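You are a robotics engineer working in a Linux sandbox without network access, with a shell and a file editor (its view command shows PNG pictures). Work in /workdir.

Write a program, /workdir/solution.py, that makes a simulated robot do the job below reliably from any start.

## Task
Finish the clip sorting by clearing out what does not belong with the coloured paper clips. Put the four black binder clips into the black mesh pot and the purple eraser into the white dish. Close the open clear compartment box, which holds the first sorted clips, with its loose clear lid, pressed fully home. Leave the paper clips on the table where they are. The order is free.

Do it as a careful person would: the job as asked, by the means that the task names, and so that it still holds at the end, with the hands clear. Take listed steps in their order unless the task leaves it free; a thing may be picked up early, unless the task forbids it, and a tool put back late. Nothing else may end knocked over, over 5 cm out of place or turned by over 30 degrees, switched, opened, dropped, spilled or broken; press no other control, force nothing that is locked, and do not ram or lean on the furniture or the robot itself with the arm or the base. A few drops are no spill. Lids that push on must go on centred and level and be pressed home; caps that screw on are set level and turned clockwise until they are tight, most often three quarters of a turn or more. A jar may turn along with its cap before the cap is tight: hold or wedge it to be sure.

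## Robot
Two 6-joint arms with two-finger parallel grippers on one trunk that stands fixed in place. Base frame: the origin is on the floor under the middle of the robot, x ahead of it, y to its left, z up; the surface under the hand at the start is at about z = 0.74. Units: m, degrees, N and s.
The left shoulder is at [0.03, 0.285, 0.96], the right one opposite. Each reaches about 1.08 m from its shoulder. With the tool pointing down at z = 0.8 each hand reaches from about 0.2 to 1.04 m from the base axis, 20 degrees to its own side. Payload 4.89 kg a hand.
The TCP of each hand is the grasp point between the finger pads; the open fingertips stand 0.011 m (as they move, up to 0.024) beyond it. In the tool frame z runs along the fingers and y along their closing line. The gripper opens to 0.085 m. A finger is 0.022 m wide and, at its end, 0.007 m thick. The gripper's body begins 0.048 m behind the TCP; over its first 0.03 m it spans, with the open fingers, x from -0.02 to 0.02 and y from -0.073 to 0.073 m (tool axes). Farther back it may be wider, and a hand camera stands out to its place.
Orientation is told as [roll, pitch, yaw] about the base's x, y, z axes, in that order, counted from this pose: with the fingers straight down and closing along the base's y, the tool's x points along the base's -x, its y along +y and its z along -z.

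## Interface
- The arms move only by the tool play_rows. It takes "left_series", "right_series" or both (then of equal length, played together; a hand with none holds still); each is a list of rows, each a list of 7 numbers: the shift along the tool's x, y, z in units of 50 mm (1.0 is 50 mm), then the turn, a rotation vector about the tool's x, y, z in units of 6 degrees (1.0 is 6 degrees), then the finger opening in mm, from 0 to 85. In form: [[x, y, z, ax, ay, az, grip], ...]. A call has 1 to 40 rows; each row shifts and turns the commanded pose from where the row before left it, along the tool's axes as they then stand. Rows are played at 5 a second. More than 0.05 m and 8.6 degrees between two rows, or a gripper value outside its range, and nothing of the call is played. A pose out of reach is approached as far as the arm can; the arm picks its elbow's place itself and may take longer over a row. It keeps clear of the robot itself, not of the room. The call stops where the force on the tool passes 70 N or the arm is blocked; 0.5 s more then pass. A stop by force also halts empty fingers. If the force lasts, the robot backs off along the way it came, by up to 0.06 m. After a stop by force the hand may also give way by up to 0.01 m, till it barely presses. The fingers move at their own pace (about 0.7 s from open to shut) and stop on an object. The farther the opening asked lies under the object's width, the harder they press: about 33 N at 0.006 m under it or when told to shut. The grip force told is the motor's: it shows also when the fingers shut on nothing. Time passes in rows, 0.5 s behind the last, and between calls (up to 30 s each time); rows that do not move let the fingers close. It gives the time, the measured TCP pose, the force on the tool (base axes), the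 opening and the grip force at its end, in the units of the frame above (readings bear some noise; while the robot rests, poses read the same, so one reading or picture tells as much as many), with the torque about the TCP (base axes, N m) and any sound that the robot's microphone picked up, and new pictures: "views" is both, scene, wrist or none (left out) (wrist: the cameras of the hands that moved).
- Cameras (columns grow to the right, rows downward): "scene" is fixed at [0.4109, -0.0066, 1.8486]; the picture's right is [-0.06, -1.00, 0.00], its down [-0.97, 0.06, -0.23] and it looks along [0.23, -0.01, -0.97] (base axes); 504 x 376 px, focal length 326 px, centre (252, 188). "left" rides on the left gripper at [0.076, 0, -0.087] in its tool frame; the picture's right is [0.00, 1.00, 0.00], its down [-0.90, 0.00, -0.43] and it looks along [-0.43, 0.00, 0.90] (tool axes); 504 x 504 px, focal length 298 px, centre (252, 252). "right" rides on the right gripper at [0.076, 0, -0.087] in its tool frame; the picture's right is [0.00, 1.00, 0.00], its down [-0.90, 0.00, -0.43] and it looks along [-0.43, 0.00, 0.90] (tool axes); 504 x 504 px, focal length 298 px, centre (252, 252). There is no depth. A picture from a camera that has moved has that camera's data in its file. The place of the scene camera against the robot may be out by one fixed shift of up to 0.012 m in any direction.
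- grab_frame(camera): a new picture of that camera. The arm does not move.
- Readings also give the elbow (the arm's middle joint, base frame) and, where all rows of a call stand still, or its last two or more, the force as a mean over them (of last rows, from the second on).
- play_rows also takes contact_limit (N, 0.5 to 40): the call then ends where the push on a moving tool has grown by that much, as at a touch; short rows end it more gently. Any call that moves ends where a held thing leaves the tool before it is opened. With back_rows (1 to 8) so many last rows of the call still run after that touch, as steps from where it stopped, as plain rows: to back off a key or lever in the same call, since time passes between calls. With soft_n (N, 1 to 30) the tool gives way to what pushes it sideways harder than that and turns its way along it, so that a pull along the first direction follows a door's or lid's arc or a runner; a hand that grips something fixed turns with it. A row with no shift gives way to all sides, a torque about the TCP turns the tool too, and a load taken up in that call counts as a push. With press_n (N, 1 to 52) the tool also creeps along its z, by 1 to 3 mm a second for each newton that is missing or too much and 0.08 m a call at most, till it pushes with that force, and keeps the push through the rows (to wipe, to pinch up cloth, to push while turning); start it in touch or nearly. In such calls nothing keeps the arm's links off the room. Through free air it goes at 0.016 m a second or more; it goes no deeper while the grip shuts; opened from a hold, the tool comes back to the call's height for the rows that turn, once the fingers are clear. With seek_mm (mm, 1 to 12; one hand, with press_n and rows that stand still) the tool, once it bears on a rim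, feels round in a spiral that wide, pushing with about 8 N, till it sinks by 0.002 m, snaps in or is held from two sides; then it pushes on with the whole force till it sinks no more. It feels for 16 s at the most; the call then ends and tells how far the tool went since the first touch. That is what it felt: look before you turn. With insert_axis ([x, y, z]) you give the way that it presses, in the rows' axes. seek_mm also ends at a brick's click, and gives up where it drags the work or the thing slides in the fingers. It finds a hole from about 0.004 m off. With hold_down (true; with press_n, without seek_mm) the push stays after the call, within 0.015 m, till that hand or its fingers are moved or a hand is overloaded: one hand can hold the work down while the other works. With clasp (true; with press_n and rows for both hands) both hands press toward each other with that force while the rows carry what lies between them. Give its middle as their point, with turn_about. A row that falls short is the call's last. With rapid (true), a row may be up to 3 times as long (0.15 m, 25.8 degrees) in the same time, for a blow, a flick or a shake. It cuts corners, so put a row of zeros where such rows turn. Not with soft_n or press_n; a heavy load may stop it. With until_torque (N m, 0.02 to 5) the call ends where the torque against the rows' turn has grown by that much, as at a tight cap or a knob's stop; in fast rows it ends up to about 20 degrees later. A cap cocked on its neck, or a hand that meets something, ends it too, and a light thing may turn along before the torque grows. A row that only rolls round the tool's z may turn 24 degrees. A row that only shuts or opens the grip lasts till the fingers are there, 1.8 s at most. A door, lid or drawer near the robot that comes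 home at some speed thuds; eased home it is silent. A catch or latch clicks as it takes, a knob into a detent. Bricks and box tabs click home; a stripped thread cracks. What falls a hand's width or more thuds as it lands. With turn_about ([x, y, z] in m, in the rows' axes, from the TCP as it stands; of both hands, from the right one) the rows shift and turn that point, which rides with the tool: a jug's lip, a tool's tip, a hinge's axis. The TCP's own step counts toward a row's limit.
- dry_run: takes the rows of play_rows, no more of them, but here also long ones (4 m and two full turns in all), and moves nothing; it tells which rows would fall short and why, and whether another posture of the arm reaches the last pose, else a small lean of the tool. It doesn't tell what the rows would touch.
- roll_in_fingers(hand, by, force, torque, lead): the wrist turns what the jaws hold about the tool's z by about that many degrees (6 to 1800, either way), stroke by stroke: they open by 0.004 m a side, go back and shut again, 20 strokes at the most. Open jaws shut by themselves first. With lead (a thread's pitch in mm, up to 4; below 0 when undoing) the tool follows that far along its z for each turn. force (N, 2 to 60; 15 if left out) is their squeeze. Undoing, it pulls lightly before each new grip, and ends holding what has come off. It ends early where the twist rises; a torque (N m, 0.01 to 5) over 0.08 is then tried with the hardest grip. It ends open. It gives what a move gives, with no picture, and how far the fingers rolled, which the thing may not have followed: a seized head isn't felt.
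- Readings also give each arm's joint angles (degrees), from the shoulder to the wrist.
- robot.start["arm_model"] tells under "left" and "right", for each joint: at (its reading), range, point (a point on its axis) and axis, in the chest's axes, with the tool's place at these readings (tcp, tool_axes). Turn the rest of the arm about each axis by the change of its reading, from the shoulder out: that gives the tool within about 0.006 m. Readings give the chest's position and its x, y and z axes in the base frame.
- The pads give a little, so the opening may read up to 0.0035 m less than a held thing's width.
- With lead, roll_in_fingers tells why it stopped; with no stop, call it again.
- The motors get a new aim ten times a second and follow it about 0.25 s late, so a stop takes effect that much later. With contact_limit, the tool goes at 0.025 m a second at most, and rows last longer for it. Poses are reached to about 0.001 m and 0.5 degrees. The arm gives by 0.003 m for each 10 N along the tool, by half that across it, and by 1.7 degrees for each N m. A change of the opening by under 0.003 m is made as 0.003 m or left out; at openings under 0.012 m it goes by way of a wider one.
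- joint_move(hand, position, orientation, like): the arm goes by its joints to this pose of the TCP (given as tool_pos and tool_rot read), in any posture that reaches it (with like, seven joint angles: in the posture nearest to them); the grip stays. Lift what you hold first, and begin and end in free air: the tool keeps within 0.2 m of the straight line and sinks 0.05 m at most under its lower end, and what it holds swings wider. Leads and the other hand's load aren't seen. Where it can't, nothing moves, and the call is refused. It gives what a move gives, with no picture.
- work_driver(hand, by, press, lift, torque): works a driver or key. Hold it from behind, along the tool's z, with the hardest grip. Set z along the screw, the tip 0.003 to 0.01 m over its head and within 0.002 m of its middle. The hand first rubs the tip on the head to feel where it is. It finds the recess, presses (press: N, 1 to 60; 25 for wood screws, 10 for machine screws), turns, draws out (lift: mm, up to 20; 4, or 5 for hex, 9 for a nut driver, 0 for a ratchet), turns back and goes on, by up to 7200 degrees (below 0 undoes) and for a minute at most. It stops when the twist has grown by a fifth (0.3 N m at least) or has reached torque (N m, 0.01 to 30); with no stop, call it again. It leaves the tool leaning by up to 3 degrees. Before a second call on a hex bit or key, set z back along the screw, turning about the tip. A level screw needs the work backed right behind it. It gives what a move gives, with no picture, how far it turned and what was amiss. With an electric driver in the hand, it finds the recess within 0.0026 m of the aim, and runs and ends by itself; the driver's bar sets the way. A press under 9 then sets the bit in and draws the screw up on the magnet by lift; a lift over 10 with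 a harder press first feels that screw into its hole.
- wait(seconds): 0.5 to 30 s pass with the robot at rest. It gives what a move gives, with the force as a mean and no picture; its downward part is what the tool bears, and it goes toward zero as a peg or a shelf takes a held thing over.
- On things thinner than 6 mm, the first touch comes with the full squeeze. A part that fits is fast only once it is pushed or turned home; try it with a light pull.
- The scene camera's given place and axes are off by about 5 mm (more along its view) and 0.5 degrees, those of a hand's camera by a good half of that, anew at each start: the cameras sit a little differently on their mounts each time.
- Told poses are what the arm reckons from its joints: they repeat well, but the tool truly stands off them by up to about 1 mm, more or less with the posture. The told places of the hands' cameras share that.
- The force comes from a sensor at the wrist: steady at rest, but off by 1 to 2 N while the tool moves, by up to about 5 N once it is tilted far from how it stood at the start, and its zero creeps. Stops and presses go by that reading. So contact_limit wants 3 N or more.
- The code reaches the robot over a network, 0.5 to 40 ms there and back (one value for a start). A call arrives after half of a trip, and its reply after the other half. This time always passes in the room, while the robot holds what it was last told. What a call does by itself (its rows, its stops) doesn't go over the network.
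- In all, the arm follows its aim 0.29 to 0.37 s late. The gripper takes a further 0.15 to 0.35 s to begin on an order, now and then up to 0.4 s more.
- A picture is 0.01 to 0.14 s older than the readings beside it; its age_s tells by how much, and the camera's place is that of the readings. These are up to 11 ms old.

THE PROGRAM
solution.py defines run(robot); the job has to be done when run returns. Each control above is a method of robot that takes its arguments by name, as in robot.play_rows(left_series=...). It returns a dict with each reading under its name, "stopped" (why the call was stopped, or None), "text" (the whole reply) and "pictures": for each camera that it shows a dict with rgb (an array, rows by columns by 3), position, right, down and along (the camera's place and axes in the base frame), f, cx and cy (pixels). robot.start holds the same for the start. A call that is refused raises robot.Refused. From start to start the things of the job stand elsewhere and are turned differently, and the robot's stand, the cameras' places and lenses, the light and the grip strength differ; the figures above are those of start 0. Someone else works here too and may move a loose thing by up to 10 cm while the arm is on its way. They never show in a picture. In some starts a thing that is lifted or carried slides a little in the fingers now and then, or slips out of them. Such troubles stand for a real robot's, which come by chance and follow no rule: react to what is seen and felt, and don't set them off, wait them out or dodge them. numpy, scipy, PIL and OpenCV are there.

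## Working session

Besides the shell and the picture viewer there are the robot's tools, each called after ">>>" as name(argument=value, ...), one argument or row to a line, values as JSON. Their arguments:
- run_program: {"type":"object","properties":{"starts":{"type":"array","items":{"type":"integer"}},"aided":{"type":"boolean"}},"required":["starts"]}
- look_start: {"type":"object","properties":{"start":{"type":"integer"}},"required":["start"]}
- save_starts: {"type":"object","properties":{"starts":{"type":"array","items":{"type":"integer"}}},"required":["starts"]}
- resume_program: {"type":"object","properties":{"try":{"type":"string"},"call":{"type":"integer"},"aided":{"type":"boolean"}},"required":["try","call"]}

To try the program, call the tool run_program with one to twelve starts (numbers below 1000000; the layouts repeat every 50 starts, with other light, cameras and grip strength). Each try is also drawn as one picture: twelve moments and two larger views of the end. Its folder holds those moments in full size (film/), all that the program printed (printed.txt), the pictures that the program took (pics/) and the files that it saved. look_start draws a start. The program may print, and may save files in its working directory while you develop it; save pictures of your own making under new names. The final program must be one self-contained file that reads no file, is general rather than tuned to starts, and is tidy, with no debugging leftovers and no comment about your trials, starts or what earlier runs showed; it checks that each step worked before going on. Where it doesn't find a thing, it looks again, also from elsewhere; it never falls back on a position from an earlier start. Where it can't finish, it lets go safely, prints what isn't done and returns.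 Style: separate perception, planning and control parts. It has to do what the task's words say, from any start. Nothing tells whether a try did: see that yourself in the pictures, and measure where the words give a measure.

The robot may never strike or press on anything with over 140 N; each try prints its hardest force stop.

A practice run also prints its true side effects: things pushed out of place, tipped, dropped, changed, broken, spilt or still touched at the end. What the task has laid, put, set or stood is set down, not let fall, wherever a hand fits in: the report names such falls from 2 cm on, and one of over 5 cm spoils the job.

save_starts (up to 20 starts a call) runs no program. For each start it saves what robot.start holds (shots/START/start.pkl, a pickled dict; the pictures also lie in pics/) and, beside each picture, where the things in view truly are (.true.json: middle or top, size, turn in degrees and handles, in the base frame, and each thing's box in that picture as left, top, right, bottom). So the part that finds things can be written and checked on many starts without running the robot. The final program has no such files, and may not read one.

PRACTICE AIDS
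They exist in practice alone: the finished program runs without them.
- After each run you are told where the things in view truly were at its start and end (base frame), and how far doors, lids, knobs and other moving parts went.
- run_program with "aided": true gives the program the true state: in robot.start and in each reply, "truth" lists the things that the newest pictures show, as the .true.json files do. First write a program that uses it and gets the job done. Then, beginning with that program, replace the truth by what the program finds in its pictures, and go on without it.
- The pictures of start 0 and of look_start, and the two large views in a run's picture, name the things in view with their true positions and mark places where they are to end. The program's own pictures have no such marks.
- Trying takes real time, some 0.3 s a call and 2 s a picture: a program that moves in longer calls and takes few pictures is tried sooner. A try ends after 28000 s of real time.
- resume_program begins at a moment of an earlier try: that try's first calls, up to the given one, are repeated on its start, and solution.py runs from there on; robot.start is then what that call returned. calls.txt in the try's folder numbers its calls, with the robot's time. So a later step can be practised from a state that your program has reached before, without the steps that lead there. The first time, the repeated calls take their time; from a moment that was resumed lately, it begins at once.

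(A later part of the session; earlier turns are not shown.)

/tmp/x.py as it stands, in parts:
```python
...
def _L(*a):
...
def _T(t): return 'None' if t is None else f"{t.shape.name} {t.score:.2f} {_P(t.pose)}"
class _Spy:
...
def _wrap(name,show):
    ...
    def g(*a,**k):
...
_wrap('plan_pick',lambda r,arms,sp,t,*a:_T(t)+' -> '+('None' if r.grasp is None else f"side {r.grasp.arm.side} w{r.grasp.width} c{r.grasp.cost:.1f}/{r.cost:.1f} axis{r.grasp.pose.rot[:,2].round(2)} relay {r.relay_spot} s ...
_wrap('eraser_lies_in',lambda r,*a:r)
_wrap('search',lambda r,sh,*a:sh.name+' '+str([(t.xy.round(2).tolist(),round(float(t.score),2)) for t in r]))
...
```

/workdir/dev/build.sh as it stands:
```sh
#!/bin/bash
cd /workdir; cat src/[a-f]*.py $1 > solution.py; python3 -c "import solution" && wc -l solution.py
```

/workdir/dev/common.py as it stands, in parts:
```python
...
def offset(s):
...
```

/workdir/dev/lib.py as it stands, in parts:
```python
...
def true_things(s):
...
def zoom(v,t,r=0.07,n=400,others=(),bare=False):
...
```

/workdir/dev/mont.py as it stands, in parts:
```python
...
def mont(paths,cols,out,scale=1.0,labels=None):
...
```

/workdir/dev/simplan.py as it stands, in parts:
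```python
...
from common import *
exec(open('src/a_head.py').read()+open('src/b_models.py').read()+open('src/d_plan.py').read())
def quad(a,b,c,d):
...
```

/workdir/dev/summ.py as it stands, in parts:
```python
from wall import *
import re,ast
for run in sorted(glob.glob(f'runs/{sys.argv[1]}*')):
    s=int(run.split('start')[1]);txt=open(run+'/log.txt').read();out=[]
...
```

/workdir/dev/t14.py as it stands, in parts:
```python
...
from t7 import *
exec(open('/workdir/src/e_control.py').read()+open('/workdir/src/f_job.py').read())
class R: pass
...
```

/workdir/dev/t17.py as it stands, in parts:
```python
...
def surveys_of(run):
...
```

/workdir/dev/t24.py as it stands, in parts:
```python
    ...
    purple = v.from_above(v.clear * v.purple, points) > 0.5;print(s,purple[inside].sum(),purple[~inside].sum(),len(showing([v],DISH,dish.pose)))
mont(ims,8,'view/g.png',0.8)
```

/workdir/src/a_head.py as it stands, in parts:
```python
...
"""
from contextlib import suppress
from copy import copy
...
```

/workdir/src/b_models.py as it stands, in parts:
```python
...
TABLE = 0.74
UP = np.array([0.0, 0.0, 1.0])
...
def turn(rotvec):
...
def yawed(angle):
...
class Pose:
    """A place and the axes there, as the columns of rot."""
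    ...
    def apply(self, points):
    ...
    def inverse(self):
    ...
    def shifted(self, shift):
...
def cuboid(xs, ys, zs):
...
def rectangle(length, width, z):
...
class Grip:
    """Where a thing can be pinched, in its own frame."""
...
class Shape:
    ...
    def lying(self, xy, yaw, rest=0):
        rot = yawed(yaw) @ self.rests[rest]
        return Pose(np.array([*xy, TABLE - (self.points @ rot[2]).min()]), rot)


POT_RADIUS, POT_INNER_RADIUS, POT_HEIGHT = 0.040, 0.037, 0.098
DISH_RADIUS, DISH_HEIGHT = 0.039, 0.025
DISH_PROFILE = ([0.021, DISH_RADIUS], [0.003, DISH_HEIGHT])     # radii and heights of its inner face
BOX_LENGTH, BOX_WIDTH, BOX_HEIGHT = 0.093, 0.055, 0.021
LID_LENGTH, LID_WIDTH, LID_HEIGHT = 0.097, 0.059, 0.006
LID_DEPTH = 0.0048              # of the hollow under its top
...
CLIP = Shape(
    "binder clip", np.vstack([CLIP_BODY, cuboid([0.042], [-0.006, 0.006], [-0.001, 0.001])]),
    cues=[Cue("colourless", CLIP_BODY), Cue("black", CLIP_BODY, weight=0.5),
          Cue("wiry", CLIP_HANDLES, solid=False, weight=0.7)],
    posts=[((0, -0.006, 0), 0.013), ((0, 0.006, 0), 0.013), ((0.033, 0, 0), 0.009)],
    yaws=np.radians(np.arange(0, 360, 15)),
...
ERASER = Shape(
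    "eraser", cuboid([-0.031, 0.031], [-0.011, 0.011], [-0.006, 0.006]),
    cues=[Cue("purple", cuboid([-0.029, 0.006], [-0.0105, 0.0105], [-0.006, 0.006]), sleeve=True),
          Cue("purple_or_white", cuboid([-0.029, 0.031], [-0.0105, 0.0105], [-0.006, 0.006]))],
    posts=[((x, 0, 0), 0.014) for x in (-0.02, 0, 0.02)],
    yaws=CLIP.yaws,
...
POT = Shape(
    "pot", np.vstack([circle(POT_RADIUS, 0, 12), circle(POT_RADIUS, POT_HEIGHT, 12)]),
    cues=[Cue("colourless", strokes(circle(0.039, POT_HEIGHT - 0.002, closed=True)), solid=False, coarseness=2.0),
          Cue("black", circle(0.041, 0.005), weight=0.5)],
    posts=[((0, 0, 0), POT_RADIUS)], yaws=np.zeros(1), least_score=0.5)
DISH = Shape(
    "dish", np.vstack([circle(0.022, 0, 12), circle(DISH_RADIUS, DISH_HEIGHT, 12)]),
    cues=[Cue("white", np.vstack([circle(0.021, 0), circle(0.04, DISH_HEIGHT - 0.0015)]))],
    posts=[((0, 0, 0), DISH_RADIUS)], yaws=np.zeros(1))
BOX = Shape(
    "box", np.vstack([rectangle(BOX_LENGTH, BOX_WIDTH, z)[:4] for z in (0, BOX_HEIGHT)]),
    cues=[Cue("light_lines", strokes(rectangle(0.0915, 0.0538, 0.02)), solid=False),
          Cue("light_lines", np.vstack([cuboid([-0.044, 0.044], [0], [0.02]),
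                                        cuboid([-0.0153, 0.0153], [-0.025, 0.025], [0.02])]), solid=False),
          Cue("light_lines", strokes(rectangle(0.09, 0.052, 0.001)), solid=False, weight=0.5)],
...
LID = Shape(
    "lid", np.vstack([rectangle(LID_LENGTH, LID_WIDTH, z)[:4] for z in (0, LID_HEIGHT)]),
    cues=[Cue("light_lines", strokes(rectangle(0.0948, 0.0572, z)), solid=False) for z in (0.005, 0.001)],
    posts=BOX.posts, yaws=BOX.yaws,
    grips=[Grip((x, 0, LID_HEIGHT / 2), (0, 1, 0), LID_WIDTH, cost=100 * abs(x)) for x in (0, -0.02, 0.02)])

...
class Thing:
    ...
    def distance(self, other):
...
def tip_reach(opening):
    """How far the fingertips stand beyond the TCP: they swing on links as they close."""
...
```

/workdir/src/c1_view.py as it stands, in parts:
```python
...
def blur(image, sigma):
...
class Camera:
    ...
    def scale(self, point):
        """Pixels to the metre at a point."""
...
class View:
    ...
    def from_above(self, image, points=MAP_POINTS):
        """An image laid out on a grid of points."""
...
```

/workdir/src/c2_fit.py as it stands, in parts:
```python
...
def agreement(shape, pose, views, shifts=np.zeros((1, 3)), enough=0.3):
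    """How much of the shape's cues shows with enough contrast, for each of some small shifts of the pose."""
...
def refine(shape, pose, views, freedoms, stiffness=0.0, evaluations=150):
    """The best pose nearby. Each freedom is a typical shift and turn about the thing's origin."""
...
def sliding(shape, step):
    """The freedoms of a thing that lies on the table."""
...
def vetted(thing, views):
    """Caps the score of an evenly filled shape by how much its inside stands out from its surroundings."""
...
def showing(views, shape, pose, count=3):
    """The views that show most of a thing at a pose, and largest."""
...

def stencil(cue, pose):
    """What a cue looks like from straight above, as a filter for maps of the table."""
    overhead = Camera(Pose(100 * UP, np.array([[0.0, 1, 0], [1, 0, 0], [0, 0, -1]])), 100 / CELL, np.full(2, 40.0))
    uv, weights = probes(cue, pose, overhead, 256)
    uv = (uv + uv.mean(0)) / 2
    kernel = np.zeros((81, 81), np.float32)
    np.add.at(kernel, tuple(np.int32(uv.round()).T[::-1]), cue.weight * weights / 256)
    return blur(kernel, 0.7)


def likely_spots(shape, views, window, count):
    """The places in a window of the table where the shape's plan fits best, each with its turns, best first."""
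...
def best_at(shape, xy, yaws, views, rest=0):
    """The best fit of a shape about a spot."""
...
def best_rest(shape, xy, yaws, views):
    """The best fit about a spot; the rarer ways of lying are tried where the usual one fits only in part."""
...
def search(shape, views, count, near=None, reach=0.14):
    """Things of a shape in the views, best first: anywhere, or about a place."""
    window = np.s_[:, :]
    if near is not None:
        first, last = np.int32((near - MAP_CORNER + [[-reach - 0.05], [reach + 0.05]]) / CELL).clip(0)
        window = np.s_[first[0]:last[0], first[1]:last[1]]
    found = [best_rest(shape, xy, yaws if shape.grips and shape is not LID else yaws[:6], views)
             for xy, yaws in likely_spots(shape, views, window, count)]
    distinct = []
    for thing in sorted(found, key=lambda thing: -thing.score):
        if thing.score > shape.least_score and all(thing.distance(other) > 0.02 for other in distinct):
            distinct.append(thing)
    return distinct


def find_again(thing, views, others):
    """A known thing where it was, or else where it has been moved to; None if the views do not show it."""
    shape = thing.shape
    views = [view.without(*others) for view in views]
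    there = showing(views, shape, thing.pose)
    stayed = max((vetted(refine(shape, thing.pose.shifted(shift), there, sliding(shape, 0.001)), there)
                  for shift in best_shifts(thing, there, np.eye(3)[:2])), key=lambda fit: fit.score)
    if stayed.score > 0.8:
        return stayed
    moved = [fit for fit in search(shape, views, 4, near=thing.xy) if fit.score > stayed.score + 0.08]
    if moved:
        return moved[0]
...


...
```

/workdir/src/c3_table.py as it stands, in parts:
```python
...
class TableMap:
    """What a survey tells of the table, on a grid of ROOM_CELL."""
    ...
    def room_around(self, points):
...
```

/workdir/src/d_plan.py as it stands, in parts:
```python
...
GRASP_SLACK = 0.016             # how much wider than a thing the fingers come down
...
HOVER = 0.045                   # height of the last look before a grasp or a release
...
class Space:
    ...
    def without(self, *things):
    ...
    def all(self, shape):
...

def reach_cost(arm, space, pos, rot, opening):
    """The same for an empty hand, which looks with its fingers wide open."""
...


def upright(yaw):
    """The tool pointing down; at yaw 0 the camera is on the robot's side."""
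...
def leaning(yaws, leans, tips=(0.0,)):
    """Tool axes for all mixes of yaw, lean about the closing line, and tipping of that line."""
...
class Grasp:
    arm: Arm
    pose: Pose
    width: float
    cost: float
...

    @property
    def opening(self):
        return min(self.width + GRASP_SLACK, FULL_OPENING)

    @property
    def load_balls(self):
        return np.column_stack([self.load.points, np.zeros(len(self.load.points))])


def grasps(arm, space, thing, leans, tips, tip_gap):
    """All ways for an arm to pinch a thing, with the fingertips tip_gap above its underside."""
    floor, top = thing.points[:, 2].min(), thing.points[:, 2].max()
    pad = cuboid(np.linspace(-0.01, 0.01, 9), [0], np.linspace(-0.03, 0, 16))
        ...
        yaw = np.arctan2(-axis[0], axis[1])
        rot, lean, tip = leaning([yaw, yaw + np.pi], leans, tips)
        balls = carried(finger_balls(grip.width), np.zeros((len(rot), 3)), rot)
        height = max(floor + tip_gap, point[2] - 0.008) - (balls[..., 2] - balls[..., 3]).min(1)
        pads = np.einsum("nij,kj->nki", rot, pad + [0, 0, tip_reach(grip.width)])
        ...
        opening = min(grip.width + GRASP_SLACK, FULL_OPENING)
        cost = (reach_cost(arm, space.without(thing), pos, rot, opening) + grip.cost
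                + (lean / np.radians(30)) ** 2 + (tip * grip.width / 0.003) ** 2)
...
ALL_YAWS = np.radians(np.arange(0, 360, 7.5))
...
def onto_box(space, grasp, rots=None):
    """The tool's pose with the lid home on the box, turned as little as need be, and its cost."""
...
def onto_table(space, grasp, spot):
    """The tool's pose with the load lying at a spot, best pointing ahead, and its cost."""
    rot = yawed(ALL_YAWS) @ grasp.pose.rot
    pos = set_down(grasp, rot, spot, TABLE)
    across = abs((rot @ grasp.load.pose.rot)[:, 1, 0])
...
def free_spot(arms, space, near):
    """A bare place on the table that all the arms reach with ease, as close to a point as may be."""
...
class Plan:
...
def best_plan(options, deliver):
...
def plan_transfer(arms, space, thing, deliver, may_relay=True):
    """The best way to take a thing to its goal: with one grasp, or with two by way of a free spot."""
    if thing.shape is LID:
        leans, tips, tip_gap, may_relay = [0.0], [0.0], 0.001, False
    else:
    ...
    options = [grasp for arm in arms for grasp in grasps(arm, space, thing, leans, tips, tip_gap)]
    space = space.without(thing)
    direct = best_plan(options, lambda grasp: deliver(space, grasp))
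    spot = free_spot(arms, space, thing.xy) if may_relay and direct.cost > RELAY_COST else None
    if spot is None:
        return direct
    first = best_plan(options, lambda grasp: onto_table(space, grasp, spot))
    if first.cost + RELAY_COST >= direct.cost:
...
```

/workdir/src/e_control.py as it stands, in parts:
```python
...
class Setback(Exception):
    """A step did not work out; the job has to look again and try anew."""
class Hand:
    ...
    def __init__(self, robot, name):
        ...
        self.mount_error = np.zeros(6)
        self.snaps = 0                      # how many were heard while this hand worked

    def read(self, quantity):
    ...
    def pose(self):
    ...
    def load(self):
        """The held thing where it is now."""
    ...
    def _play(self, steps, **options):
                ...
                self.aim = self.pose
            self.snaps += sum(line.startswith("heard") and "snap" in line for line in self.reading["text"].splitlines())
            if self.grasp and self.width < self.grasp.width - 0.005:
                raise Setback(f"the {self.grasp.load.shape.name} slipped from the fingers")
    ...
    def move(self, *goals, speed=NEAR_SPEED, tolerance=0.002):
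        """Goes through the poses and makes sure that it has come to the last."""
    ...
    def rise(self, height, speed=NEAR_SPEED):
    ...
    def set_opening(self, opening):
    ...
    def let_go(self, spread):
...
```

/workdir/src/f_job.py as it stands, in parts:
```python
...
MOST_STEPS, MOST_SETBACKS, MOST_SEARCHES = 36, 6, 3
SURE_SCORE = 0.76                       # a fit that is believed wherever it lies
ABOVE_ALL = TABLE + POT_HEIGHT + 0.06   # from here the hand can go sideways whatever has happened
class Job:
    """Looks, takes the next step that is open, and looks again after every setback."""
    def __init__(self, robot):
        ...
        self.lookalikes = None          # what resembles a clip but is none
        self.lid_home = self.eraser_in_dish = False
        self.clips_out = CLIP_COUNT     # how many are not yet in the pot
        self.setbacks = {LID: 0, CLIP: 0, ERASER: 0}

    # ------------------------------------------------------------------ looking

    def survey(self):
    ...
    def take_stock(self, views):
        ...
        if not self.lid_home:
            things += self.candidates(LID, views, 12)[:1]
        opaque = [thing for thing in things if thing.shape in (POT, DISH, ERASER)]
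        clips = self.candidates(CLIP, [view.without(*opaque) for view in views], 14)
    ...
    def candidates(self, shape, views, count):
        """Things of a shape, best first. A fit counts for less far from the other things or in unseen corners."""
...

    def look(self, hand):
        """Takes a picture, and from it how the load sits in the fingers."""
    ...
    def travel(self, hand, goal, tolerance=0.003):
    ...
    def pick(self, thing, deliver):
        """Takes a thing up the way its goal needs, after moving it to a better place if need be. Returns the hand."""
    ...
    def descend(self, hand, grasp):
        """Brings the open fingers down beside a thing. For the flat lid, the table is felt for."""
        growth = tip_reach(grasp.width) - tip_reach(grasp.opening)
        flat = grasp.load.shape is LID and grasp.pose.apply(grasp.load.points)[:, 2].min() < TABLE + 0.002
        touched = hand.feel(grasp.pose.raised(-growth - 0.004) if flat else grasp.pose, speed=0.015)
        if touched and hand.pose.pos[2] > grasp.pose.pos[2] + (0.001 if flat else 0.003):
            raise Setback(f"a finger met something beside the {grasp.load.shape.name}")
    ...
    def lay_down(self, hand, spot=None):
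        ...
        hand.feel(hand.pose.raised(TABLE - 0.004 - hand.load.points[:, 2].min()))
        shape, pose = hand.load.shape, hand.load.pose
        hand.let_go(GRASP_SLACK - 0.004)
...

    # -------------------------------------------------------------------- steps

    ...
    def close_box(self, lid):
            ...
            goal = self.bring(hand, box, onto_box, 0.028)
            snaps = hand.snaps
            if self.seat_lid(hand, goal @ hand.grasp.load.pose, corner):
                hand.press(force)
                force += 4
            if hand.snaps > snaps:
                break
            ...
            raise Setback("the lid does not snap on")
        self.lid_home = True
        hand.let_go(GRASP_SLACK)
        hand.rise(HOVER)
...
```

```bash
cd /workdir; cat > dev/t27.py <<'E'
from t17 import *
ims=[]
for s,k,sh in ((68,0,POT),(69,0,POT),(68,0,BOX),(61,0,BOX),(62,1,LID),(67,0,LID)):
    V=[l['get']() for l in surveys_of(f'runs/018_start{s}')[k]];t=[t for t in true_things(s) if t.shape is sh][0]
    W=showing(V,sh,t.pose,6);f=best_at(sh,t.xy,np.array([np.arctan2(t.pose.rot[1,0],t.pose.rot[0,0])]),V)
    print(s,sh.name,'%.2f'%f.score,((f.xy-t.xy)*1000).round(1),[V.index(v) for v in W],[round(refine(sh,f.pose,[v],sliding(sh,0.001)).score,2) for v in W],[round(agreement(sh,f.pose,[v])[0],2) for v in W])
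    row=[zoom(v,f,0.075,250,bare=True) for v in W[:3]]+[zoom(v,f,0.075,250) for v in W[:3]];ims+=row+[np.zeros_like(row[0])]*(6-len(row))
mont(ims,6,'view/g.png',1)
E
python3 dev/t27.py
```

```text
68 pot 0.55 [-1.1  0. ] [15, 9, 13, 8] [np.float64(0.82), np.float64(0.57), np.float64(0.33), np.float64(0.83)] [np.float64(0.82), np.float64(0.56), np.float64(0.28), np.float64(0.78)]
69 pot 0.61 [-0.4 -0.9] [14, 10, 15, 9, 8, 13] [np.float64(0.47), np.float64(0.59), np.float64(0.74), np.float64(0.66), np.float64(0.6), np.float64(0.53)] [np.float64(0.46), np.float64(0.59), np.float64(0.74), np.float64(0.64), np.float64(0.56), np.float64(0.4)]
68 box 0.59 [-0.2  0.5] [6, 15, 7, 5, 1, 0] [np.float64(0.83), np.float64(0.92), np.float64(0.71), np.float64(0.88), np.float64(0.78), np.float64(0.76)] [np.float64(0.83), np.float64(0.32), np.float64(0.63), np.float64(0.87), np.float64(0.77), np.float64(0.73)]
61 box 0.64 [0.  0.7] [6, 2, 10, 14, 5, 7] [np.float64(0.85), np.float64(0.86), np.float64(0.96), np.float64(0.92), np.float64(0.84), np.float64(0.7)] [np.float64(0.75), np.float64(0.76), np.float64(0.42), np.float64(0.56), np.float64(0.78), np.float64(0.67)]
62 lid 0.62 [-1.2 -0.7] [14, 7, 15, 9, 8, 6] [np.float64(0.6), np.float64(0.87), np.float64(0.76), np.float64(0.92), np.float64(0.92), np.float64(0.58)] [np.float64(0.29), np.float64(0.84), np.float64(0.74), np.float64(0.87), np.float64(0.79), np.float64(0.48)]
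67 lid 0.71 [-0.2  0.2] [14, 13, 15, 7, 9, 8] [np.float64(0.9), np.float64(0.48), np.float64(0.75), np.float64(0.91), np.float64(0.94), np.float64(0.93)] [np.float64(0.9), np.float64(0.48), np.float64(0.74), np.float64(0.89), np.float64(0.92), np.float64(0.92)]
```

View /workdir/view/g.png

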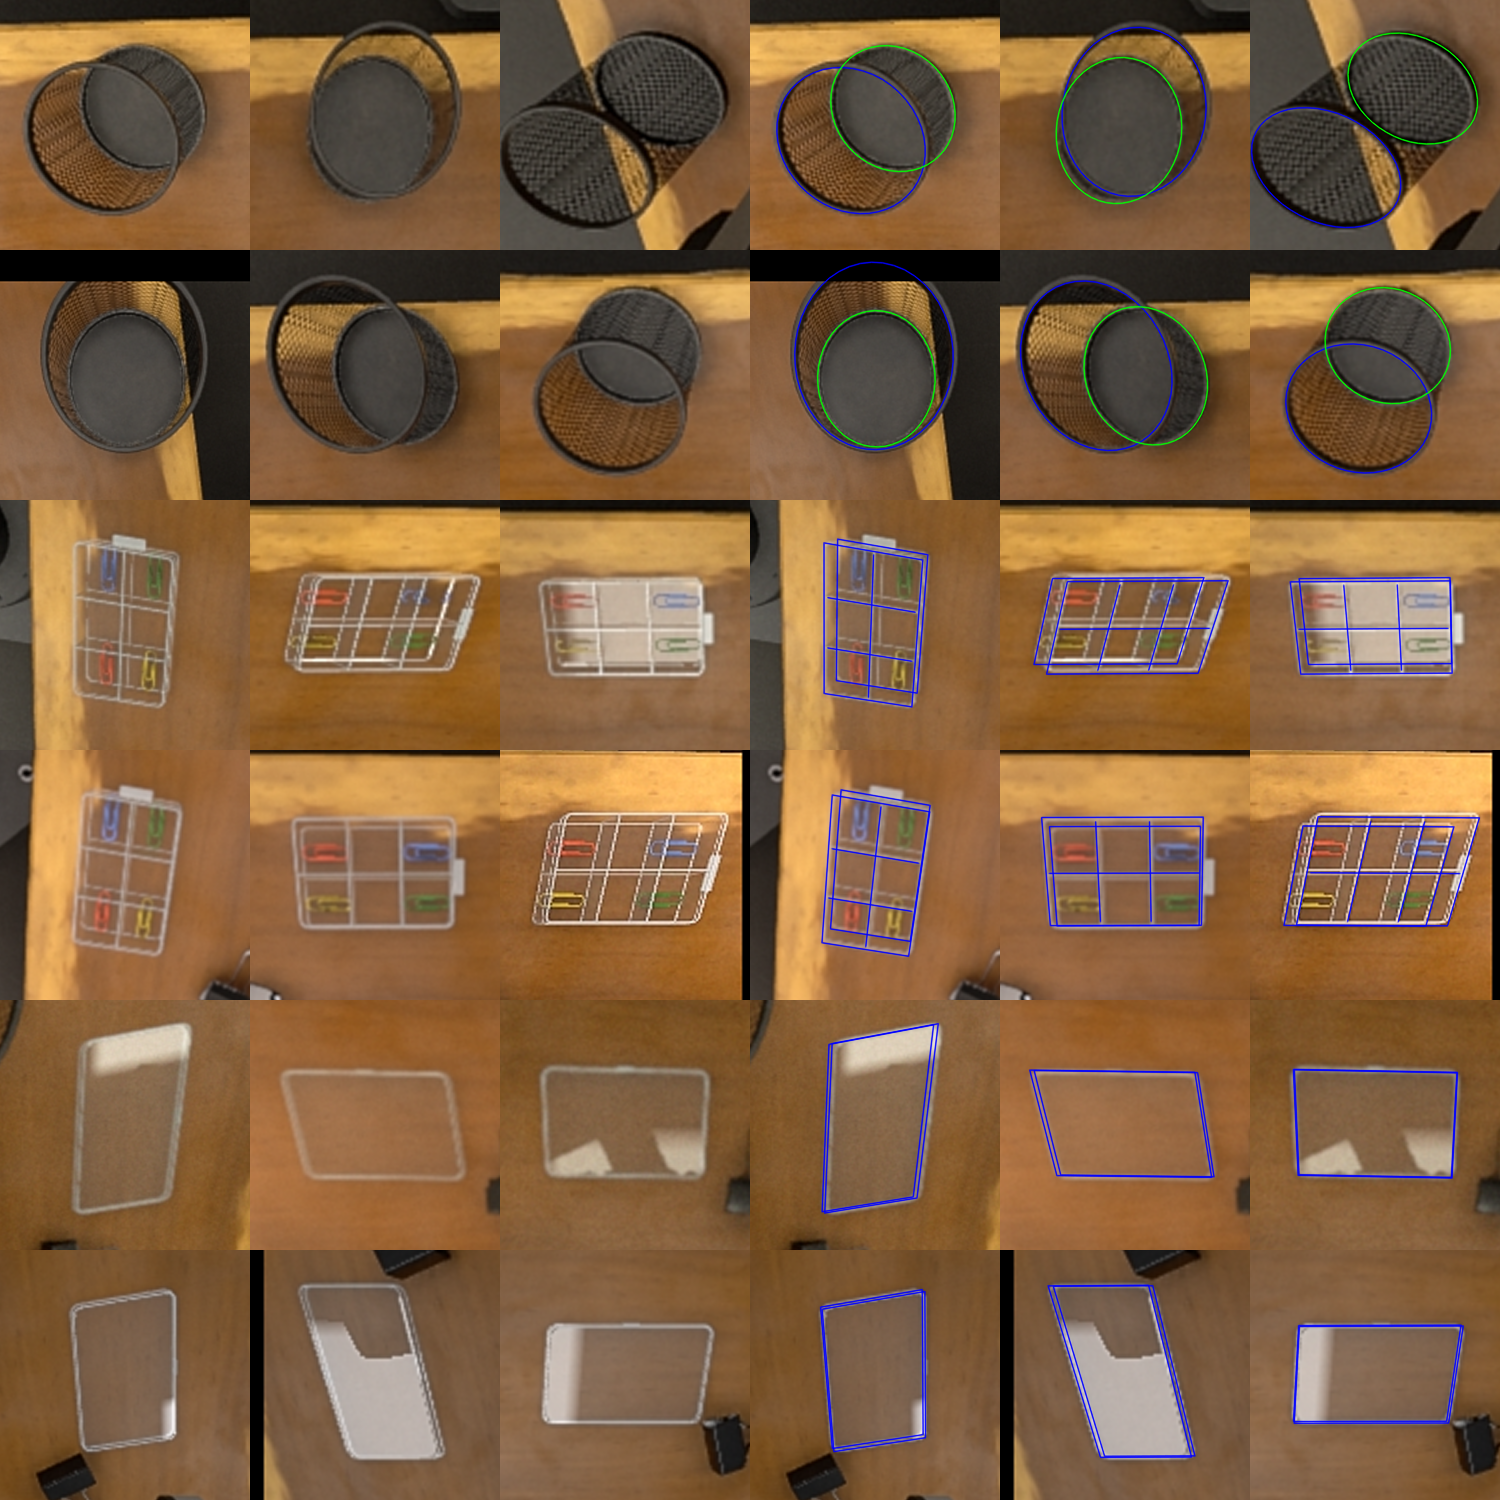

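```bash
cd /workdir; cat > dev/t28.py <<'E'
from t17 import *
from multiprocessing import Pool
cv2.setNumThreads(1)
def one(a):
    run,k=a;s=int(run.split('start')[1]);S=surveys_of(run);V=[l['get']() for l in S[k]];T=true_things(s);out=[]
    room,bare=pickle.load(open(f'{run}/map1.pkl','rb'));tm=TableMap(np.float32(room),np.float32(bare))
    for sh,count in ((POT,4),(DISH,4),(BOX,8),(LID,12),(CLIP,14)):
        W=[v.without(*[t for t in T if t.shape in(POT,DISH) or (t.shape is ERASER and k==0)]) for v in V] if sh is CLIP else V
        for xy,yaws in likely_spots(sh,W,np.s_[:,:],count):
            f=best_rest(sh,xy,yaws if sh is CLIP else yaws[:6],W)
            if f.score<0.35: continue
            d=min([f.distance(t) for t in T if t.shape is sh and (k==0 or sh not in(CLIP,LID))]+[1])
            U=showing(W,sh,f.pose,6);shifts=cuboid(*[np.linspace(-0.002,0.002,9)]*2,[0])
            per=[agreement(sh,f.pose,[v],shifts).max() for v in U];vet=[vetted(Thing(sh,f.pose,2),[v]).score for v in U]
            out.append(dict(s=s,k=k,shape=sh.name,d=d,xy=f.xy,joint=f.score,per=per,vet=vet,room=tm.room_around(f.pose.pos[None])[0],off=offset(s%50)[:2]))
    return out
jobs=[(r,k) for r in sorted(glob.glob('runs/011*')+glob.glob('runs/018*')) for k in(0,-1)]
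with Pool(2) as p: D=sum(p.map(one,jobs,1),[])
pickle.dump(D,open('/tmp/scores.pkl','wb'))
E
time OMP_NUM_THREADS=1 OPENBLAS_NUM_THREADS=1 python3 dev/t28.py
cat > dev/t29.py <<'E'
import pickle,numpy as np
D=pickle.load(open('/tmp/scores.pkl','rb'))
def top(p,n): p=sorted(p)[::-1][:n];return np.mean(p)
rules={'joint':lambda d:d['joint'],'top2of4':lambda d:top(np.minimum(d['per'],d['vet'])[:4],2),'top3of6':lambda d:top(np.minimum(d['per'],d['vet']),3),'top3of5':lambda d:top(np.minimum(d['per'],d['vet'])[:5],3),'mean6':lambda d:np.mean(np.minimum(d['per'],d['vet'])),'median6':lambda d:np.median(np.minimum(d['per'],d['vet']))}
for sh in ('pot','dish','box','lid','binder clip'):
    for n,r in rules.items():
        E=[d for d in D if d['shape']==sh and len(d['per'])]
        if sh=='lid': E=[d for d in E if d['k']==0]
        best={}
        for d in E:
            if d['d']<0.012:
                key=(d['s'],d['k'],tuple(np.round(d['xy']/0.03)) if 'clip' in sh else 0);best[key]=max(best.get(key,0),r(d))
        F=sorted([(round(r(d),2),*(d['xy']-d['off']).round(2).tolist()) for d in E if d['d']>0.04 and d['room']>0])[::-1]
        print(sh,n,len(best),np.sort(list(best.values()))[:5].round(2),[(float(a),b,c) for a,b,c in F[:4]])
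E
python3 dev/t29.py
```

```text
pot joint 36 [0.55 0.61 0.73 0.77 0.79] [(0.48, 1.18, 0.13), (0.48, 0.39, -0.67), (0.46, 0.39, -0.66), (0.46, 0.38, 0.66)]
pot top2of4 36 [0.7  0.83 0.83 0.86 0.87] [(0.49, 1.18, 0.13), (0.48, 1.18, 0.12), (0.48, 0.39, -0.67), (0.46, 0.39, -0.66)]
pot top3of6 36 [0.67 0.74 0.79 0.85 0.86] [(0.49, 1.18, 0.13), (0.48, 0.39, -0.67), (0.47, 1.18, 0.12), (0.46, 0.39, -0.66)]
pot top3of5 36 [0.67 0.74 0.79 0.85 0.86] [(0.49, 1.18, 0.13), (0.48, 0.39, -0.67), (0.47, 1.18, 0.12), (0.46, 0.39, -0.66)]
pot mean6 36 [0.61 0.64 0.73 0.74 0.76] [(0.49, 1.18, 0.13), (0.48, 0.39, -0.67), (0.47, 1.18, 0.12), (0.46, 0.39, -0.66)]
pot median6 36 [0.61 0.7  0.73 0.74 0.78] [(0.49, 1.18, 0.13), (0.48, 1.18, 0.12), (0.48, 0.39, -0.67), (0.46, 0.39, -0.66)]
dish joint 36 [0.74 0.8  0.8  0.9  0.91] [(0.78, 0.78, -0.72), (0.7, 0.77, -0.72), (0.7, 0.77, -0.72), (0.68, 0.77, -0.71)]
dish top2of4 36 [0.84 0.9  0.95 0.96 0.97] [(0.81, 0.78, -0.72), (0.71, 0.77, -0.71), (0.7, 0.77, -0.72), (0.69, 0.77, -0.72)]
dish top3of6 36 [0.89 0.93 0.96 0.96 0.97] [(0.81, 0.78, -0.72), (0.71, 0.77, -0.71), (0.7, 0.77, -0.72), (0.69, 0.77, -0.72)]
dish top3of5 36 [0.84 0.93 0.96 0.96 0.96] [(0.81, 0.78, -0.72), (0.71, 0.77, -0.71), (0.7, 0.77, -0.72), (0.69, 0.77, -0.72)]
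dish mean6 36 [0.84 0.84 0.87 0.91 0.92] [(0.81, 0.78, -0.72), (0.71, 0.77, -0.71), (0.7, 0.77, -0.72), (0.69, 0.77, -0.72)]
dish median6 36 [0.82 0.84 0.89 0.93 0.94] [(0.81, 0.78, -0.72), (0.71, 0.77, -0.71), (0.7, 0.77, -0.72), (0.69, 0.77, -0.72)]
box joint 36 [0.5  0.53 0.55 0.56 0.59] [(0.76, 0.78, -0.74), (0.71, 0.78, -0.74), (0.71, 0.78, -0.74), (0.65, 0.78, -0.77)]
box top2of4 36 [0.74 0.79 0.82 0.82 0.83] [(0.76, 0.78, -0.74), (0.75, 0.78, -0.74), (0.71, 0.78, -0.74), (0.65, 0.78, -0.77)]
box top3of6 36 [0.69 0.78 0.81 0.81 0.82] [(0.76, 0.78, -0.74), (0.75, 0.78, -0.74), (0.71, 0.78, -0.74), (0.65, 0.78, -0.77)]
box top3of5 36 [0.69 0.78 0.81 0.81 0.81] [(0.76, 0.78, -0.74), (0.75, 0.78, -0.74), (0.71, 0.78, -0.74), (0.65, 0.78, -0.77)]
box mean6 36 [0.6  0.7  0.74 0.74 0.76] [(0.76, 0.78, -0.74), (0.75, 0.78, -0.74), (0.71, 0.78, -0.74), (0.65, 0.78, -0.77)]
box median6 36 [0.58 0.74 0.75 0.76 0.76] [(0.76, 0.78, -0.74), (0.75, 0.78, -0.74), (0.71, 0.78, -0.74), (0.65, 0.78, -0.77)]
lid joint 18 [0.71 0.74 0.77 0.77 0.79] [(0.38, 0.74, 0.52), (0.38, 0.74, 0.51), (0.38, 0.73, 0.48), (0.38, 0.73, 0.43)]
lid top2of4 18 [0.87 0.9  0.91 0.92 0.92] [(0.48, 0.73, 0.51), (0.45, 0.74, 0.53), (0.42, 0.74, 0.51), (0.42, 0.73, 0.48)]
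lid top3of6 18 [0.88 0.9  0.9  0.91 0.91] [(0.45, 0.73, 0.51), (0.44, 0.73, 0.48), (0.43, 0.74, 0.53), (0.41, 0.74, 0.51)]
lid top3of5 18 [0.88 0.89 0.9  0.9  0.91] [(0.45, 0.73, 0.51), (0.44, 0.73, 0.48), (0.43, 0.74, 0.53), (0.41, 0.74, 0.51)]
lid mean6 18 [0.72 0.77 0.78 0.79 0.81] [(0.42, 0.73, 0.51), (0.4, 0.74, 0.53), (0.39, 0.74, 0.52), (0.39, 0.74, 0.51)]
lid median6 18 [0.73 0.82 0.83 0.83 0.83] [(0.4, 0.74, 0.52), (0.4, 0.73, 0.48), (0.39, 0.74, 0.53), (0.39, 0.74, 0.52)]
binder clip joint 72 [0.73 0.74 0.76 0.77 0.79] [(0.84, 0.56, -0.25), (0.699999988079071, 1.04, -0.15), (0.69, 1.33, -0.0), (0.68, 1.33, -0.0)]
binder clip top2of4 72 [0.78 0.82 0.83 0.85 0.85] [(0.89, 0.56, -0.25), (0.73, 1.33, -0.0), (0.72, 1.33, -0.0), (0.71, 1.33, -0.0)]
binder clip top3of6 72 [0.78 0.82 0.85 0.87 0.87] [(0.86, 0.56, -0.25), (0.72, 1.33, -0.0), (0.71, 1.33, -0.0), (0.71, 1.33, -0.0)]
binder clip top3of5 72 [0.78 0.82 0.84 0.85 0.85] [(0.86, 0.56, -0.25), (0.72, 1.33, -0.0), (0.71, 1.33, -0.0), (0.71, 1.33, -0.0)]
binder clip mean6 72 [0.75 0.79 0.81 0.81 0.81] [(0.79, 0.56, -0.25), (0.71, 1.33, -0.0), (0.7, 1.33, -0.0), (0.7, 1.33, -0.0)]
binder clip median6 72 [0.75 0.76 0.8  0.81 0.81] [(0.8, 0.56, -0.25), (0.71, 1.33, -0.0), (0.71, 1.33, -0.0), (0.71, 1.33, -0.0)]
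real	7m45.878s
user	14m23.985s
sys	0m46.318s
```

```bash
cd /workdir; sed -i "s/^rules=.*/rules={'top3':lambda d:top(np.minimum(d['per'],d['vet']),3),'pad1':lambda d:top([*np.minimum(d['per'],d['vet']),0.5],3),'pad2':lambda d:top([*np.minimum(d['per'],d['vet']),0.5,0.5],3)}/" dev/t29.py; python3 dev/t29.py; python3 -c "
import pickle,collections
D=pickle.load(open('/tmp/scores.pkl','rb'))
print(sorted(collections.Counter((d['shape'],len(d['per'])) for d in D if d['d']<0.012).items()))"
```

```text
pot top3 36 [0.67 0.74 0.79 0.85 0.86] [(0.49, 1.18, 0.13), (0.48, 0.39, -0.67), (0.47, 1.18, 0.12), (0.46, 0.39, -0.66)]
pot pad1 36 [0.67 0.74 0.79 0.85 0.86] [(0.49, 1.18, 0.13), (0.49, 1.18, 0.12), (0.49, 0.39, -0.67), (0.48, 0.39, -0.66)]
pot pad2 36 [0.67 0.74 0.79 0.85 0.86] [(0.52, 1.18, 0.13), (0.5, 1.18, 0.12), (0.49, 1.16, 0.12), (0.49, 1.01, -0.25)]
dish top3 36 [0.89 0.93 0.96 0.96 0.97] [(0.81, 0.78, -0.72), (0.71, 0.77, -0.71), (0.7, 0.77, -0.72), (0.69, 0.77, -0.72)]
dish pad1 36 [0.89 0.93 0.96 0.96 0.97] [(0.71, 0.78, -0.72), (0.64, 0.77, -0.71), (0.63, 0.77, -0.72), (0.63, 0.77, -0.72)]
dish pad2 36 [0.89 0.93 0.96 0.96 0.97] [(0.71, 0.78, -0.72), (0.64, 0.77, -0.71), (0.63, 0.77, -0.72), (0.63, 0.77, -0.72)]
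box top3 36 [0.69 0.78 0.81 0.81 0.82] [(0.76, 0.78, -0.74), (0.75, 0.78, -0.74), (0.71, 0.78, -0.74), (0.65, 0.78, -0.77)]
box pad1 36 [0.69 0.78 0.81 0.81 0.82] [(0.67, 0.78, -0.74), (0.64, 0.78, -0.74), (0.63, 0.78, -0.74), (0.6, 0.78, -0.77)]
box pad2 36 [0.69 0.78 0.81 0.81 0.82] [(0.67, 0.78, -0.74), (0.64, 0.78, -0.74), (0.6, 0.78, -0.77), (0.59, 0.78, -0.74)]
lid top3 18 [0.88 0.9  0.9  0.91 0.91] [(0.45, 0.73, 0.51), (0.44, 0.73, 0.48), (0.43, 0.74, 0.53), (0.41, 0.74, 0.51)]
lid pad1 18 [0.88 0.9  0.9  0.91 0.91] [(0.49, 0.73, 0.51), (0.47, 0.74, 0.53), (0.47, 0.73, 0.48), (0.45, 0.74, 0.51)]
lid pad2 18 [0.88 0.9  0.9  0.91 0.91] [(0.52, 0.73, 0.51), (0.5, 0.74, 0.53), (0.5, 0.73, 0.48), (0.49, 0.7, 0.5)]
binder clip top3 72 [0.78 0.82 0.85 0.87 0.87] [(0.86, 0.56, -0.25), (0.72, 1.33, -0.0), (0.71, 1.33, -0.0), (0.71, 1.33, -0.0)]
binder clip pad1 72 [0.78 0.82 0.85 0.87 0.87] [(0.86, 0.56, -0.25), (0.72, 1.33, -0.0), (0.71, 1.33, -0.0), (0.71, 1.33, -0.0)]
binder clip pad2 72 [0.78 0.82 0.85 0.87 0.87] [(0.86, 0.56, -0.25), (0.72, 1.33, -0.0), (0.71, 1.33, -0.0), (0.71, 1.33, -0.0)]
[(('binder clip', 6), 72), (('box', 5), 4), (('box', 6), 32), (('dish', 5), 3), (('dish', 6), 33), (('lid', 6), 18), (('pot', 3), 2), (('pot', 4), 10), (('pot', 5), 2), (('pot', 6), 22)]
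```

```bash
cd /workdir; python3 - <<'E'
p='src/b_models.py';s=open(p).read()
s=s.replace('''        return Pose(np.array([*xy, TABLE - (self.points @ rot[2]).min()]), rot)
''','''        return Pose(np.array([*xy, TABLE - (self.points @ rot[2]).min()]), rot)

    def settled(self, pose):
        """The way of lying on the table that is nearest to a pose."""
        rest = np.argmax([abs(pose.rot[2] @ rest[2]) for rest in self.rests])
        ahead = pose.rot @ self.rests[rest][0]
        return self.lying(pose.pos[:2], np.arctan2(ahead[1], ahead[0]), rest)
''')
s=s.replace('''    posts=BOX.posts, yaws=BOX.yaws,
    grips=[Grip((x, 0, LID_HEIGHT / 2), (0, 1, 0), LID_WIDTH, cost=100 * abs(x)) for x in (0, -0.02, 0.02)])''','''    posts=BOX.posts, yaws=BOX.yaws)''')
open(p,'w').write(s)

p='src/c2_fit.py';s=open(p).read()
s=s.replace('''def stencil(cue, pose):''','''def corroborated(thing, views):
    """Scores a fit by the three views that show it best, each of which may be out by a little."""
    if len(views) > 1 and thing.score > 0.35:
        shifts = cuboid(*[np.linspace(-0.002, 0.002, 9)] * 2, [0])
        scores = [vetted(Thing(thing.shape, thing.pose, agreement(thing.shape, thing.pose, [view], shifts).max()), [view])
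                  .score for view in showing(views, thing.shape, thing.pose, 6)]
        thing.score = np.mean(sorted(scores + [0.4] * 3)[-3:])
    return thing


def stencil(cue, pose):''')
s=s.replace('''    found = [best_rest(shape, xy, yaws if shape.grips and shape is not LID else yaws[:6], views)
''','''    found = [corroborated(best_rest(shape, xy, yaws if shape.grips else yaws[:6], views), views)
''')
s=s.replace('''def find_again(thing, views, others):''','''def propped_lids():
    """Places and axes, in the box's frame, of a lid that lies on its rim or slopes from there to the table."""
    x, y, yaw = cuboid(np.arange(-0.099, 0.1, 0.003), np.arange(-0.081, 0.082, 0.003), LID.yaws).T
    beyond = np.column_stack([abs(x) - BOX_LENGTH / 2, abs(y) - BOX_WIDTH / 2])
    out, downhill = beyond.max(1).clip(0), np.eye(3)[beyond.argmax(1)] * np.sign(np.column_stack([x, y, 0 * x]))
    reach = abs(np.einsum("ni,nij->nj", downhill, yawed(yaw))) @ [LID_LENGTH / 2, LID_WIDTH / 2, 0]
    slope = (out > 0) * np.arctan2(BOX_HEIGHT - 0.002, out + reach)
    pos = np.column_stack([x, y, BOX_HEIGHT - 0.002 - out * np.tan(slope)])
    rot = turn(slope[:, None] * np.cross(UP, downhill)) @ yawed(yaw)
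    return pos[out <= reach], rot[out <= reach]


def lid_on_box(box, views):
    """The best fit of a lid that has fallen onto the box."""
    near = showing(views, BOX, box.pose, 6)
    pos, rot = propped_lids()
    corners = rectangle(0.095, 0.057, LID_HEIGHT / 2)
    outline = np.linspace(corners[:-1], corners[1:], 8, endpoint=False).reshape(-1, 3)
    points = np.float32(box.pose.apply(outline @ rot.transpose(0, 2, 1) + pos[:, None]))
    rough = np.zeros(len(pos))
    for view in near:
        lines = np.tanh(3 * blur(view.clear * view.light_lines, 0.001 * view.camera.scale(box.pose.pos)))
        rough += np.concatenate([view.from_above(lines, part).mean(1) for part in np.array_split(points, 10)])
    freedoms, fits = np.diag([0.0015] * 3 + [0.05, 0.03, 0.03]), []
    for _ in range(8):
        best = rough.argmax()
        fits.append(refine(LID, box.pose @ Pose(pos[best], rot[best]), near, freedoms, evaluations=400))
        rough[np.linalg.norm(points - points[best], axis=2).max(1) < 0.008] = 0
    return corroborated(max(fits, key=lambda fit: fit.score), views)


def find_again(thing, views, others):''')
open(p,'w').write(s)

p='src/d_plan.py';s=open(p).read()
s=s.replace('''def grasps(arm, space, thing, leans, tips, tip_gap):
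    """All ways for an arm to pinch a thing, with the fingertips tip_gap above its underside."""
''','''def lid_grasps(arm, space, lid):
    """All ways to take the lid by its long sides, square to it, with the fingertips just above its lower edge."""
    found = []
    for off_centre, yaw in product((0, -0.02, 0.02), (0, np.pi)):
        hold = Pose(np.array([off_centre, 0, tip_reach(LID_WIDTH) + 0.001]), upright(yaw))
        pose = lid.pose @ hold
        cost = reach_cost(arm, space, pose.pos[None], pose.rot[None], LID_WIDTH + GRASP_SLACK)[0]
        found.append(Grasp(arm, pose, LID_WIDTH, cost + 100 * abs(off_centre), Thing(LID, hold.inverse())))
    return found


def grasps(arm, space, thing):
    """All ways for an arm to pinch a small thing, with the fingertips just clear of what it lies on."""
''')
s=s.replace("rot, lean, tip = leaning([yaw, yaw + np.pi], leans, tips)","rot, lean, tip = leaning([yaw, yaw + np.pi], np.radians(np.arange(-45, 46, 5)), np.radians([-10, 0, 10]))")
s=s.replace("max(floor + tip_gap, point[2] - 0.008)","max(floor + 0.003, point[2] - 0.008)")
s=s.replace("reach_cost(arm, space.without(thing), pos, rot, opening)","reach_cost(arm, space, pos, rot, opening)")
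s=s.replace('''    rot = yawed(ALL_YAWS) @ grasp.pose.rot
    pos = set_down''','''    rot = yawed(ALL_YAWS) @ grasp.load.shape.settled(grasp.pose @ grasp.load.pose).rot @ grasp.load.pose.rot.T
    pos = set_down''')
a=s.index('    if thing.shape is LID:\n        leans');b=s.index('    spot = free_spot(arms')
s=s[:a]+'''    space = space.without(thing)
    propped = thing.shape is LID and thing.pose.pos[2] > TABLE + 0.003
    around = space.without(*space.all(BOX)) if propped else space
    options = [grasp for arm in arms for grasp in (lid_grasps if thing.shape is LID else grasps)(arm, around, thing)]
    direct = Plan() if propped else best_plan(options, lambda grasp: deliver(space, grasp))
'''+s[b:]
open(p,'w').write(s)

p='src/e_control.py';s=open(p).read()
s=s.replace('''        self.snaps = 0                      # how many were heard while this hand worked
''','''        self.snapped = False                # whether a snap was heard while it pressed on something
''')
s=s.replace('''            self.snaps += sum(line.startswith("heard") and "snap" in line for line in self.reading["text"].splitlines())
''','''            if options:
                self.snapped |= bool(re.search(r"^heard.*snap", self.reading["text"], re.MULTILINE))
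''')
open(p,'w').write(s)
p='src/a_head.py';s=open(p).read()
s=s.replace("from contextlib","import re\nfrom contextlib")
open(p,'w').write(s)

p='src/f_job.py';s=open(p).read()
s=s.replace("        self.lid_home = self.eraser_in_dish = False\n","        self.eraser_in_dish = False\n")
s=s.replace('''    # ------------------------------------------------------------------ looking
''','''    @property
    def lid_home(self):
        return any(hand.snapped for hand in self.hands)

    # ------------------------------------------------------------------ looking
''')
s=s.replace('''            things += self.candidates(LID, views, 12)[:1]
''','''            things += self.lids(views)[:1]
''')
s=s.replace('''    def look(self, hand):''','''    def lids(self, views):
        """Fits of the lid, best first. If it does not clearly lie on the table, it may have fallen onto the box."""
        found = self.candidates(LID, views, 12)
        if not any(lid.score > SURE_LID for lid in found):
            found += [lid_on_box(box, views) for box in self.space.all(BOX)]
        return sorted((lid for lid in found if lid.score > LID.least_score), key=lambda lid: -lid.score)

    def look(self, hand):''')
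s=s.replace('''SURE_SCORE = 0.76                       # a fit that is believed wherever it lies''','''SURE_CLIP, SURE_LID = 0.76, 0.85        # scores from which a fit is believed without more ado''').replace('SURE_SCORE','SURE_CLIP')
s=s.replace('''        flat = grasp.load.shape is LID and grasp.pose.apply(grasp.load.points)[:, 2].min() < TABLE + 0.002
''','''        flat = grasp.load.shape is LID
''').replace("grasp.pose.pos[2] + (0.001 if flat else 0.003)","grasp.pose.pos[2] + 0.003").replace("For the flat lid, the table is felt for.","For the flat lid, what it lies on is felt for.")
a=s.index('        shape, pose = hand.load.shape, hand.load.pose');b=s.index('    # -------------------------------------------------------------------- steps')
s=s[:a]+'''        laid = Thing(hand.load.shape, hand.load.shape.settled(hand.load.pose))
        self.space.things.append(laid)
        hand.let_go(GRASP_SLACK - 0.004)
        hand.rise(HOVER)
        return laid

'''+s[b:]
s=s.replace('''            snaps = hand.snaps
''','').replace("if hand.snaps > snaps:","if self.lid_home:").replace('''        self.lid_home = True
''','')
open(p,'w').write(s)
p='dev/trace.py';s=open(p).read()
s=s.replace("_wrap('eraser_lies_in'","_wrap('lid_on_box',lambda r,*a:_T(r))\n_wrap('eraser_lies_in'")
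open(p,'w').write(s)
E
cat > dev/x_drop.py <<'E'

class _End(Exception): pass
_rng=np.random.default_rng(5);_n=[0]
def _drop(self,lid):
    box=self.space.one(BOX);hand=self.pick(lid,onto_box)
    if _n[0]>=_DROPS: raise _End
    goal=onto_box(self.space,hand.grasp)[0];_n[0]+=1
    back=_rng.choice([0.0,0.003,0.02,0.04,0.055,0.07,0.085]);side=_rng.choice([0.3,0.3,0.0,0.6])*back
    if _SPEC: back,side=_SPEC[(_n[0]-1)%len(_SPEC)]
    at=goal.shifted(np.array([side,-back,0.028 if back>0.01 else 0.01]))
    self.travel(hand,at.shifted(np.array([0.3,-1,0])*0.03*(back>0.01)));hand.grasp=None;hand.opening=0.075
    hand.move(at.shifted(np.array([-0.3,1,0])*0.01*(back>0.01)),speed=0.14);hand.set_opening(0.085);hand.rise(0.06);_L('DROP',back,side);hand.look()
    raise Setback('dropped')
Job.close_box=_drop
Job.candidates0=Job.candidates
Job.candidates=lambda s,sh,v,c: s.candidates0(sh,v,c) if sh in(BOX,LID,POT) or s.surveys==1 else []
MOST_SETBACKS=20;MOST_STEPS=40
Job.clip_into_pot=Job.eraser_into_dish=lambda s,t:s.space.things.remove(t)
_run2=run
def run(robot):
    try:_run2(robot)
    except _End: pass
E
(cat dev/trace.py dev/x_drop.py; echo "_DROPS=7;_SPEC=[(0.07,0.02),(0.04,0.012),(0.0,0.002),(0.055,0.016),(0.085,0.025),(0.02,0.006),(0.02,0.04)]") > /tmp/x.py; dev/build.sh /tmp/x.py; python3 - <<'E'
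import sys;sys.path.insert(0,'dev')
from t17 import *
for k in (0,-1):
  V=[l['get']() for l in surveys_of('runs/018_start61')[k]];box=search(BOX,V,4)[0];t=time.time();f=lid_on_box(box,V);print(box.score,box.pose.pos,f.score,f.pose.pos,f.pose.rot[2],time.time()-t)
E
```

```text
1693 solution.py
0.9156175528846493 [0.49005431 0.10068165 0.74      ] 0.682678545418207 [0.48852694 0.10182636 0.75184978] [-0.01634434 -0.10702574  0.9941219 ] 3.6013903617858887
0.8916299293403532 [0.49557788 0.09469981 0.74      ] 0.8748568990332878 [0.49422877 0.09517523 0.75270905] [0.00277843 0.08589342 0.99630046] 3.6912522315979004
```

```bash
cd /workdir; sed -i 's/near, freedoms, evaluations=400))/near, freedoms, 0.005, 400))/' src/c2_fit.py; dev/build.sh /tmp/x.py
```

```text
1693 solution.py
```

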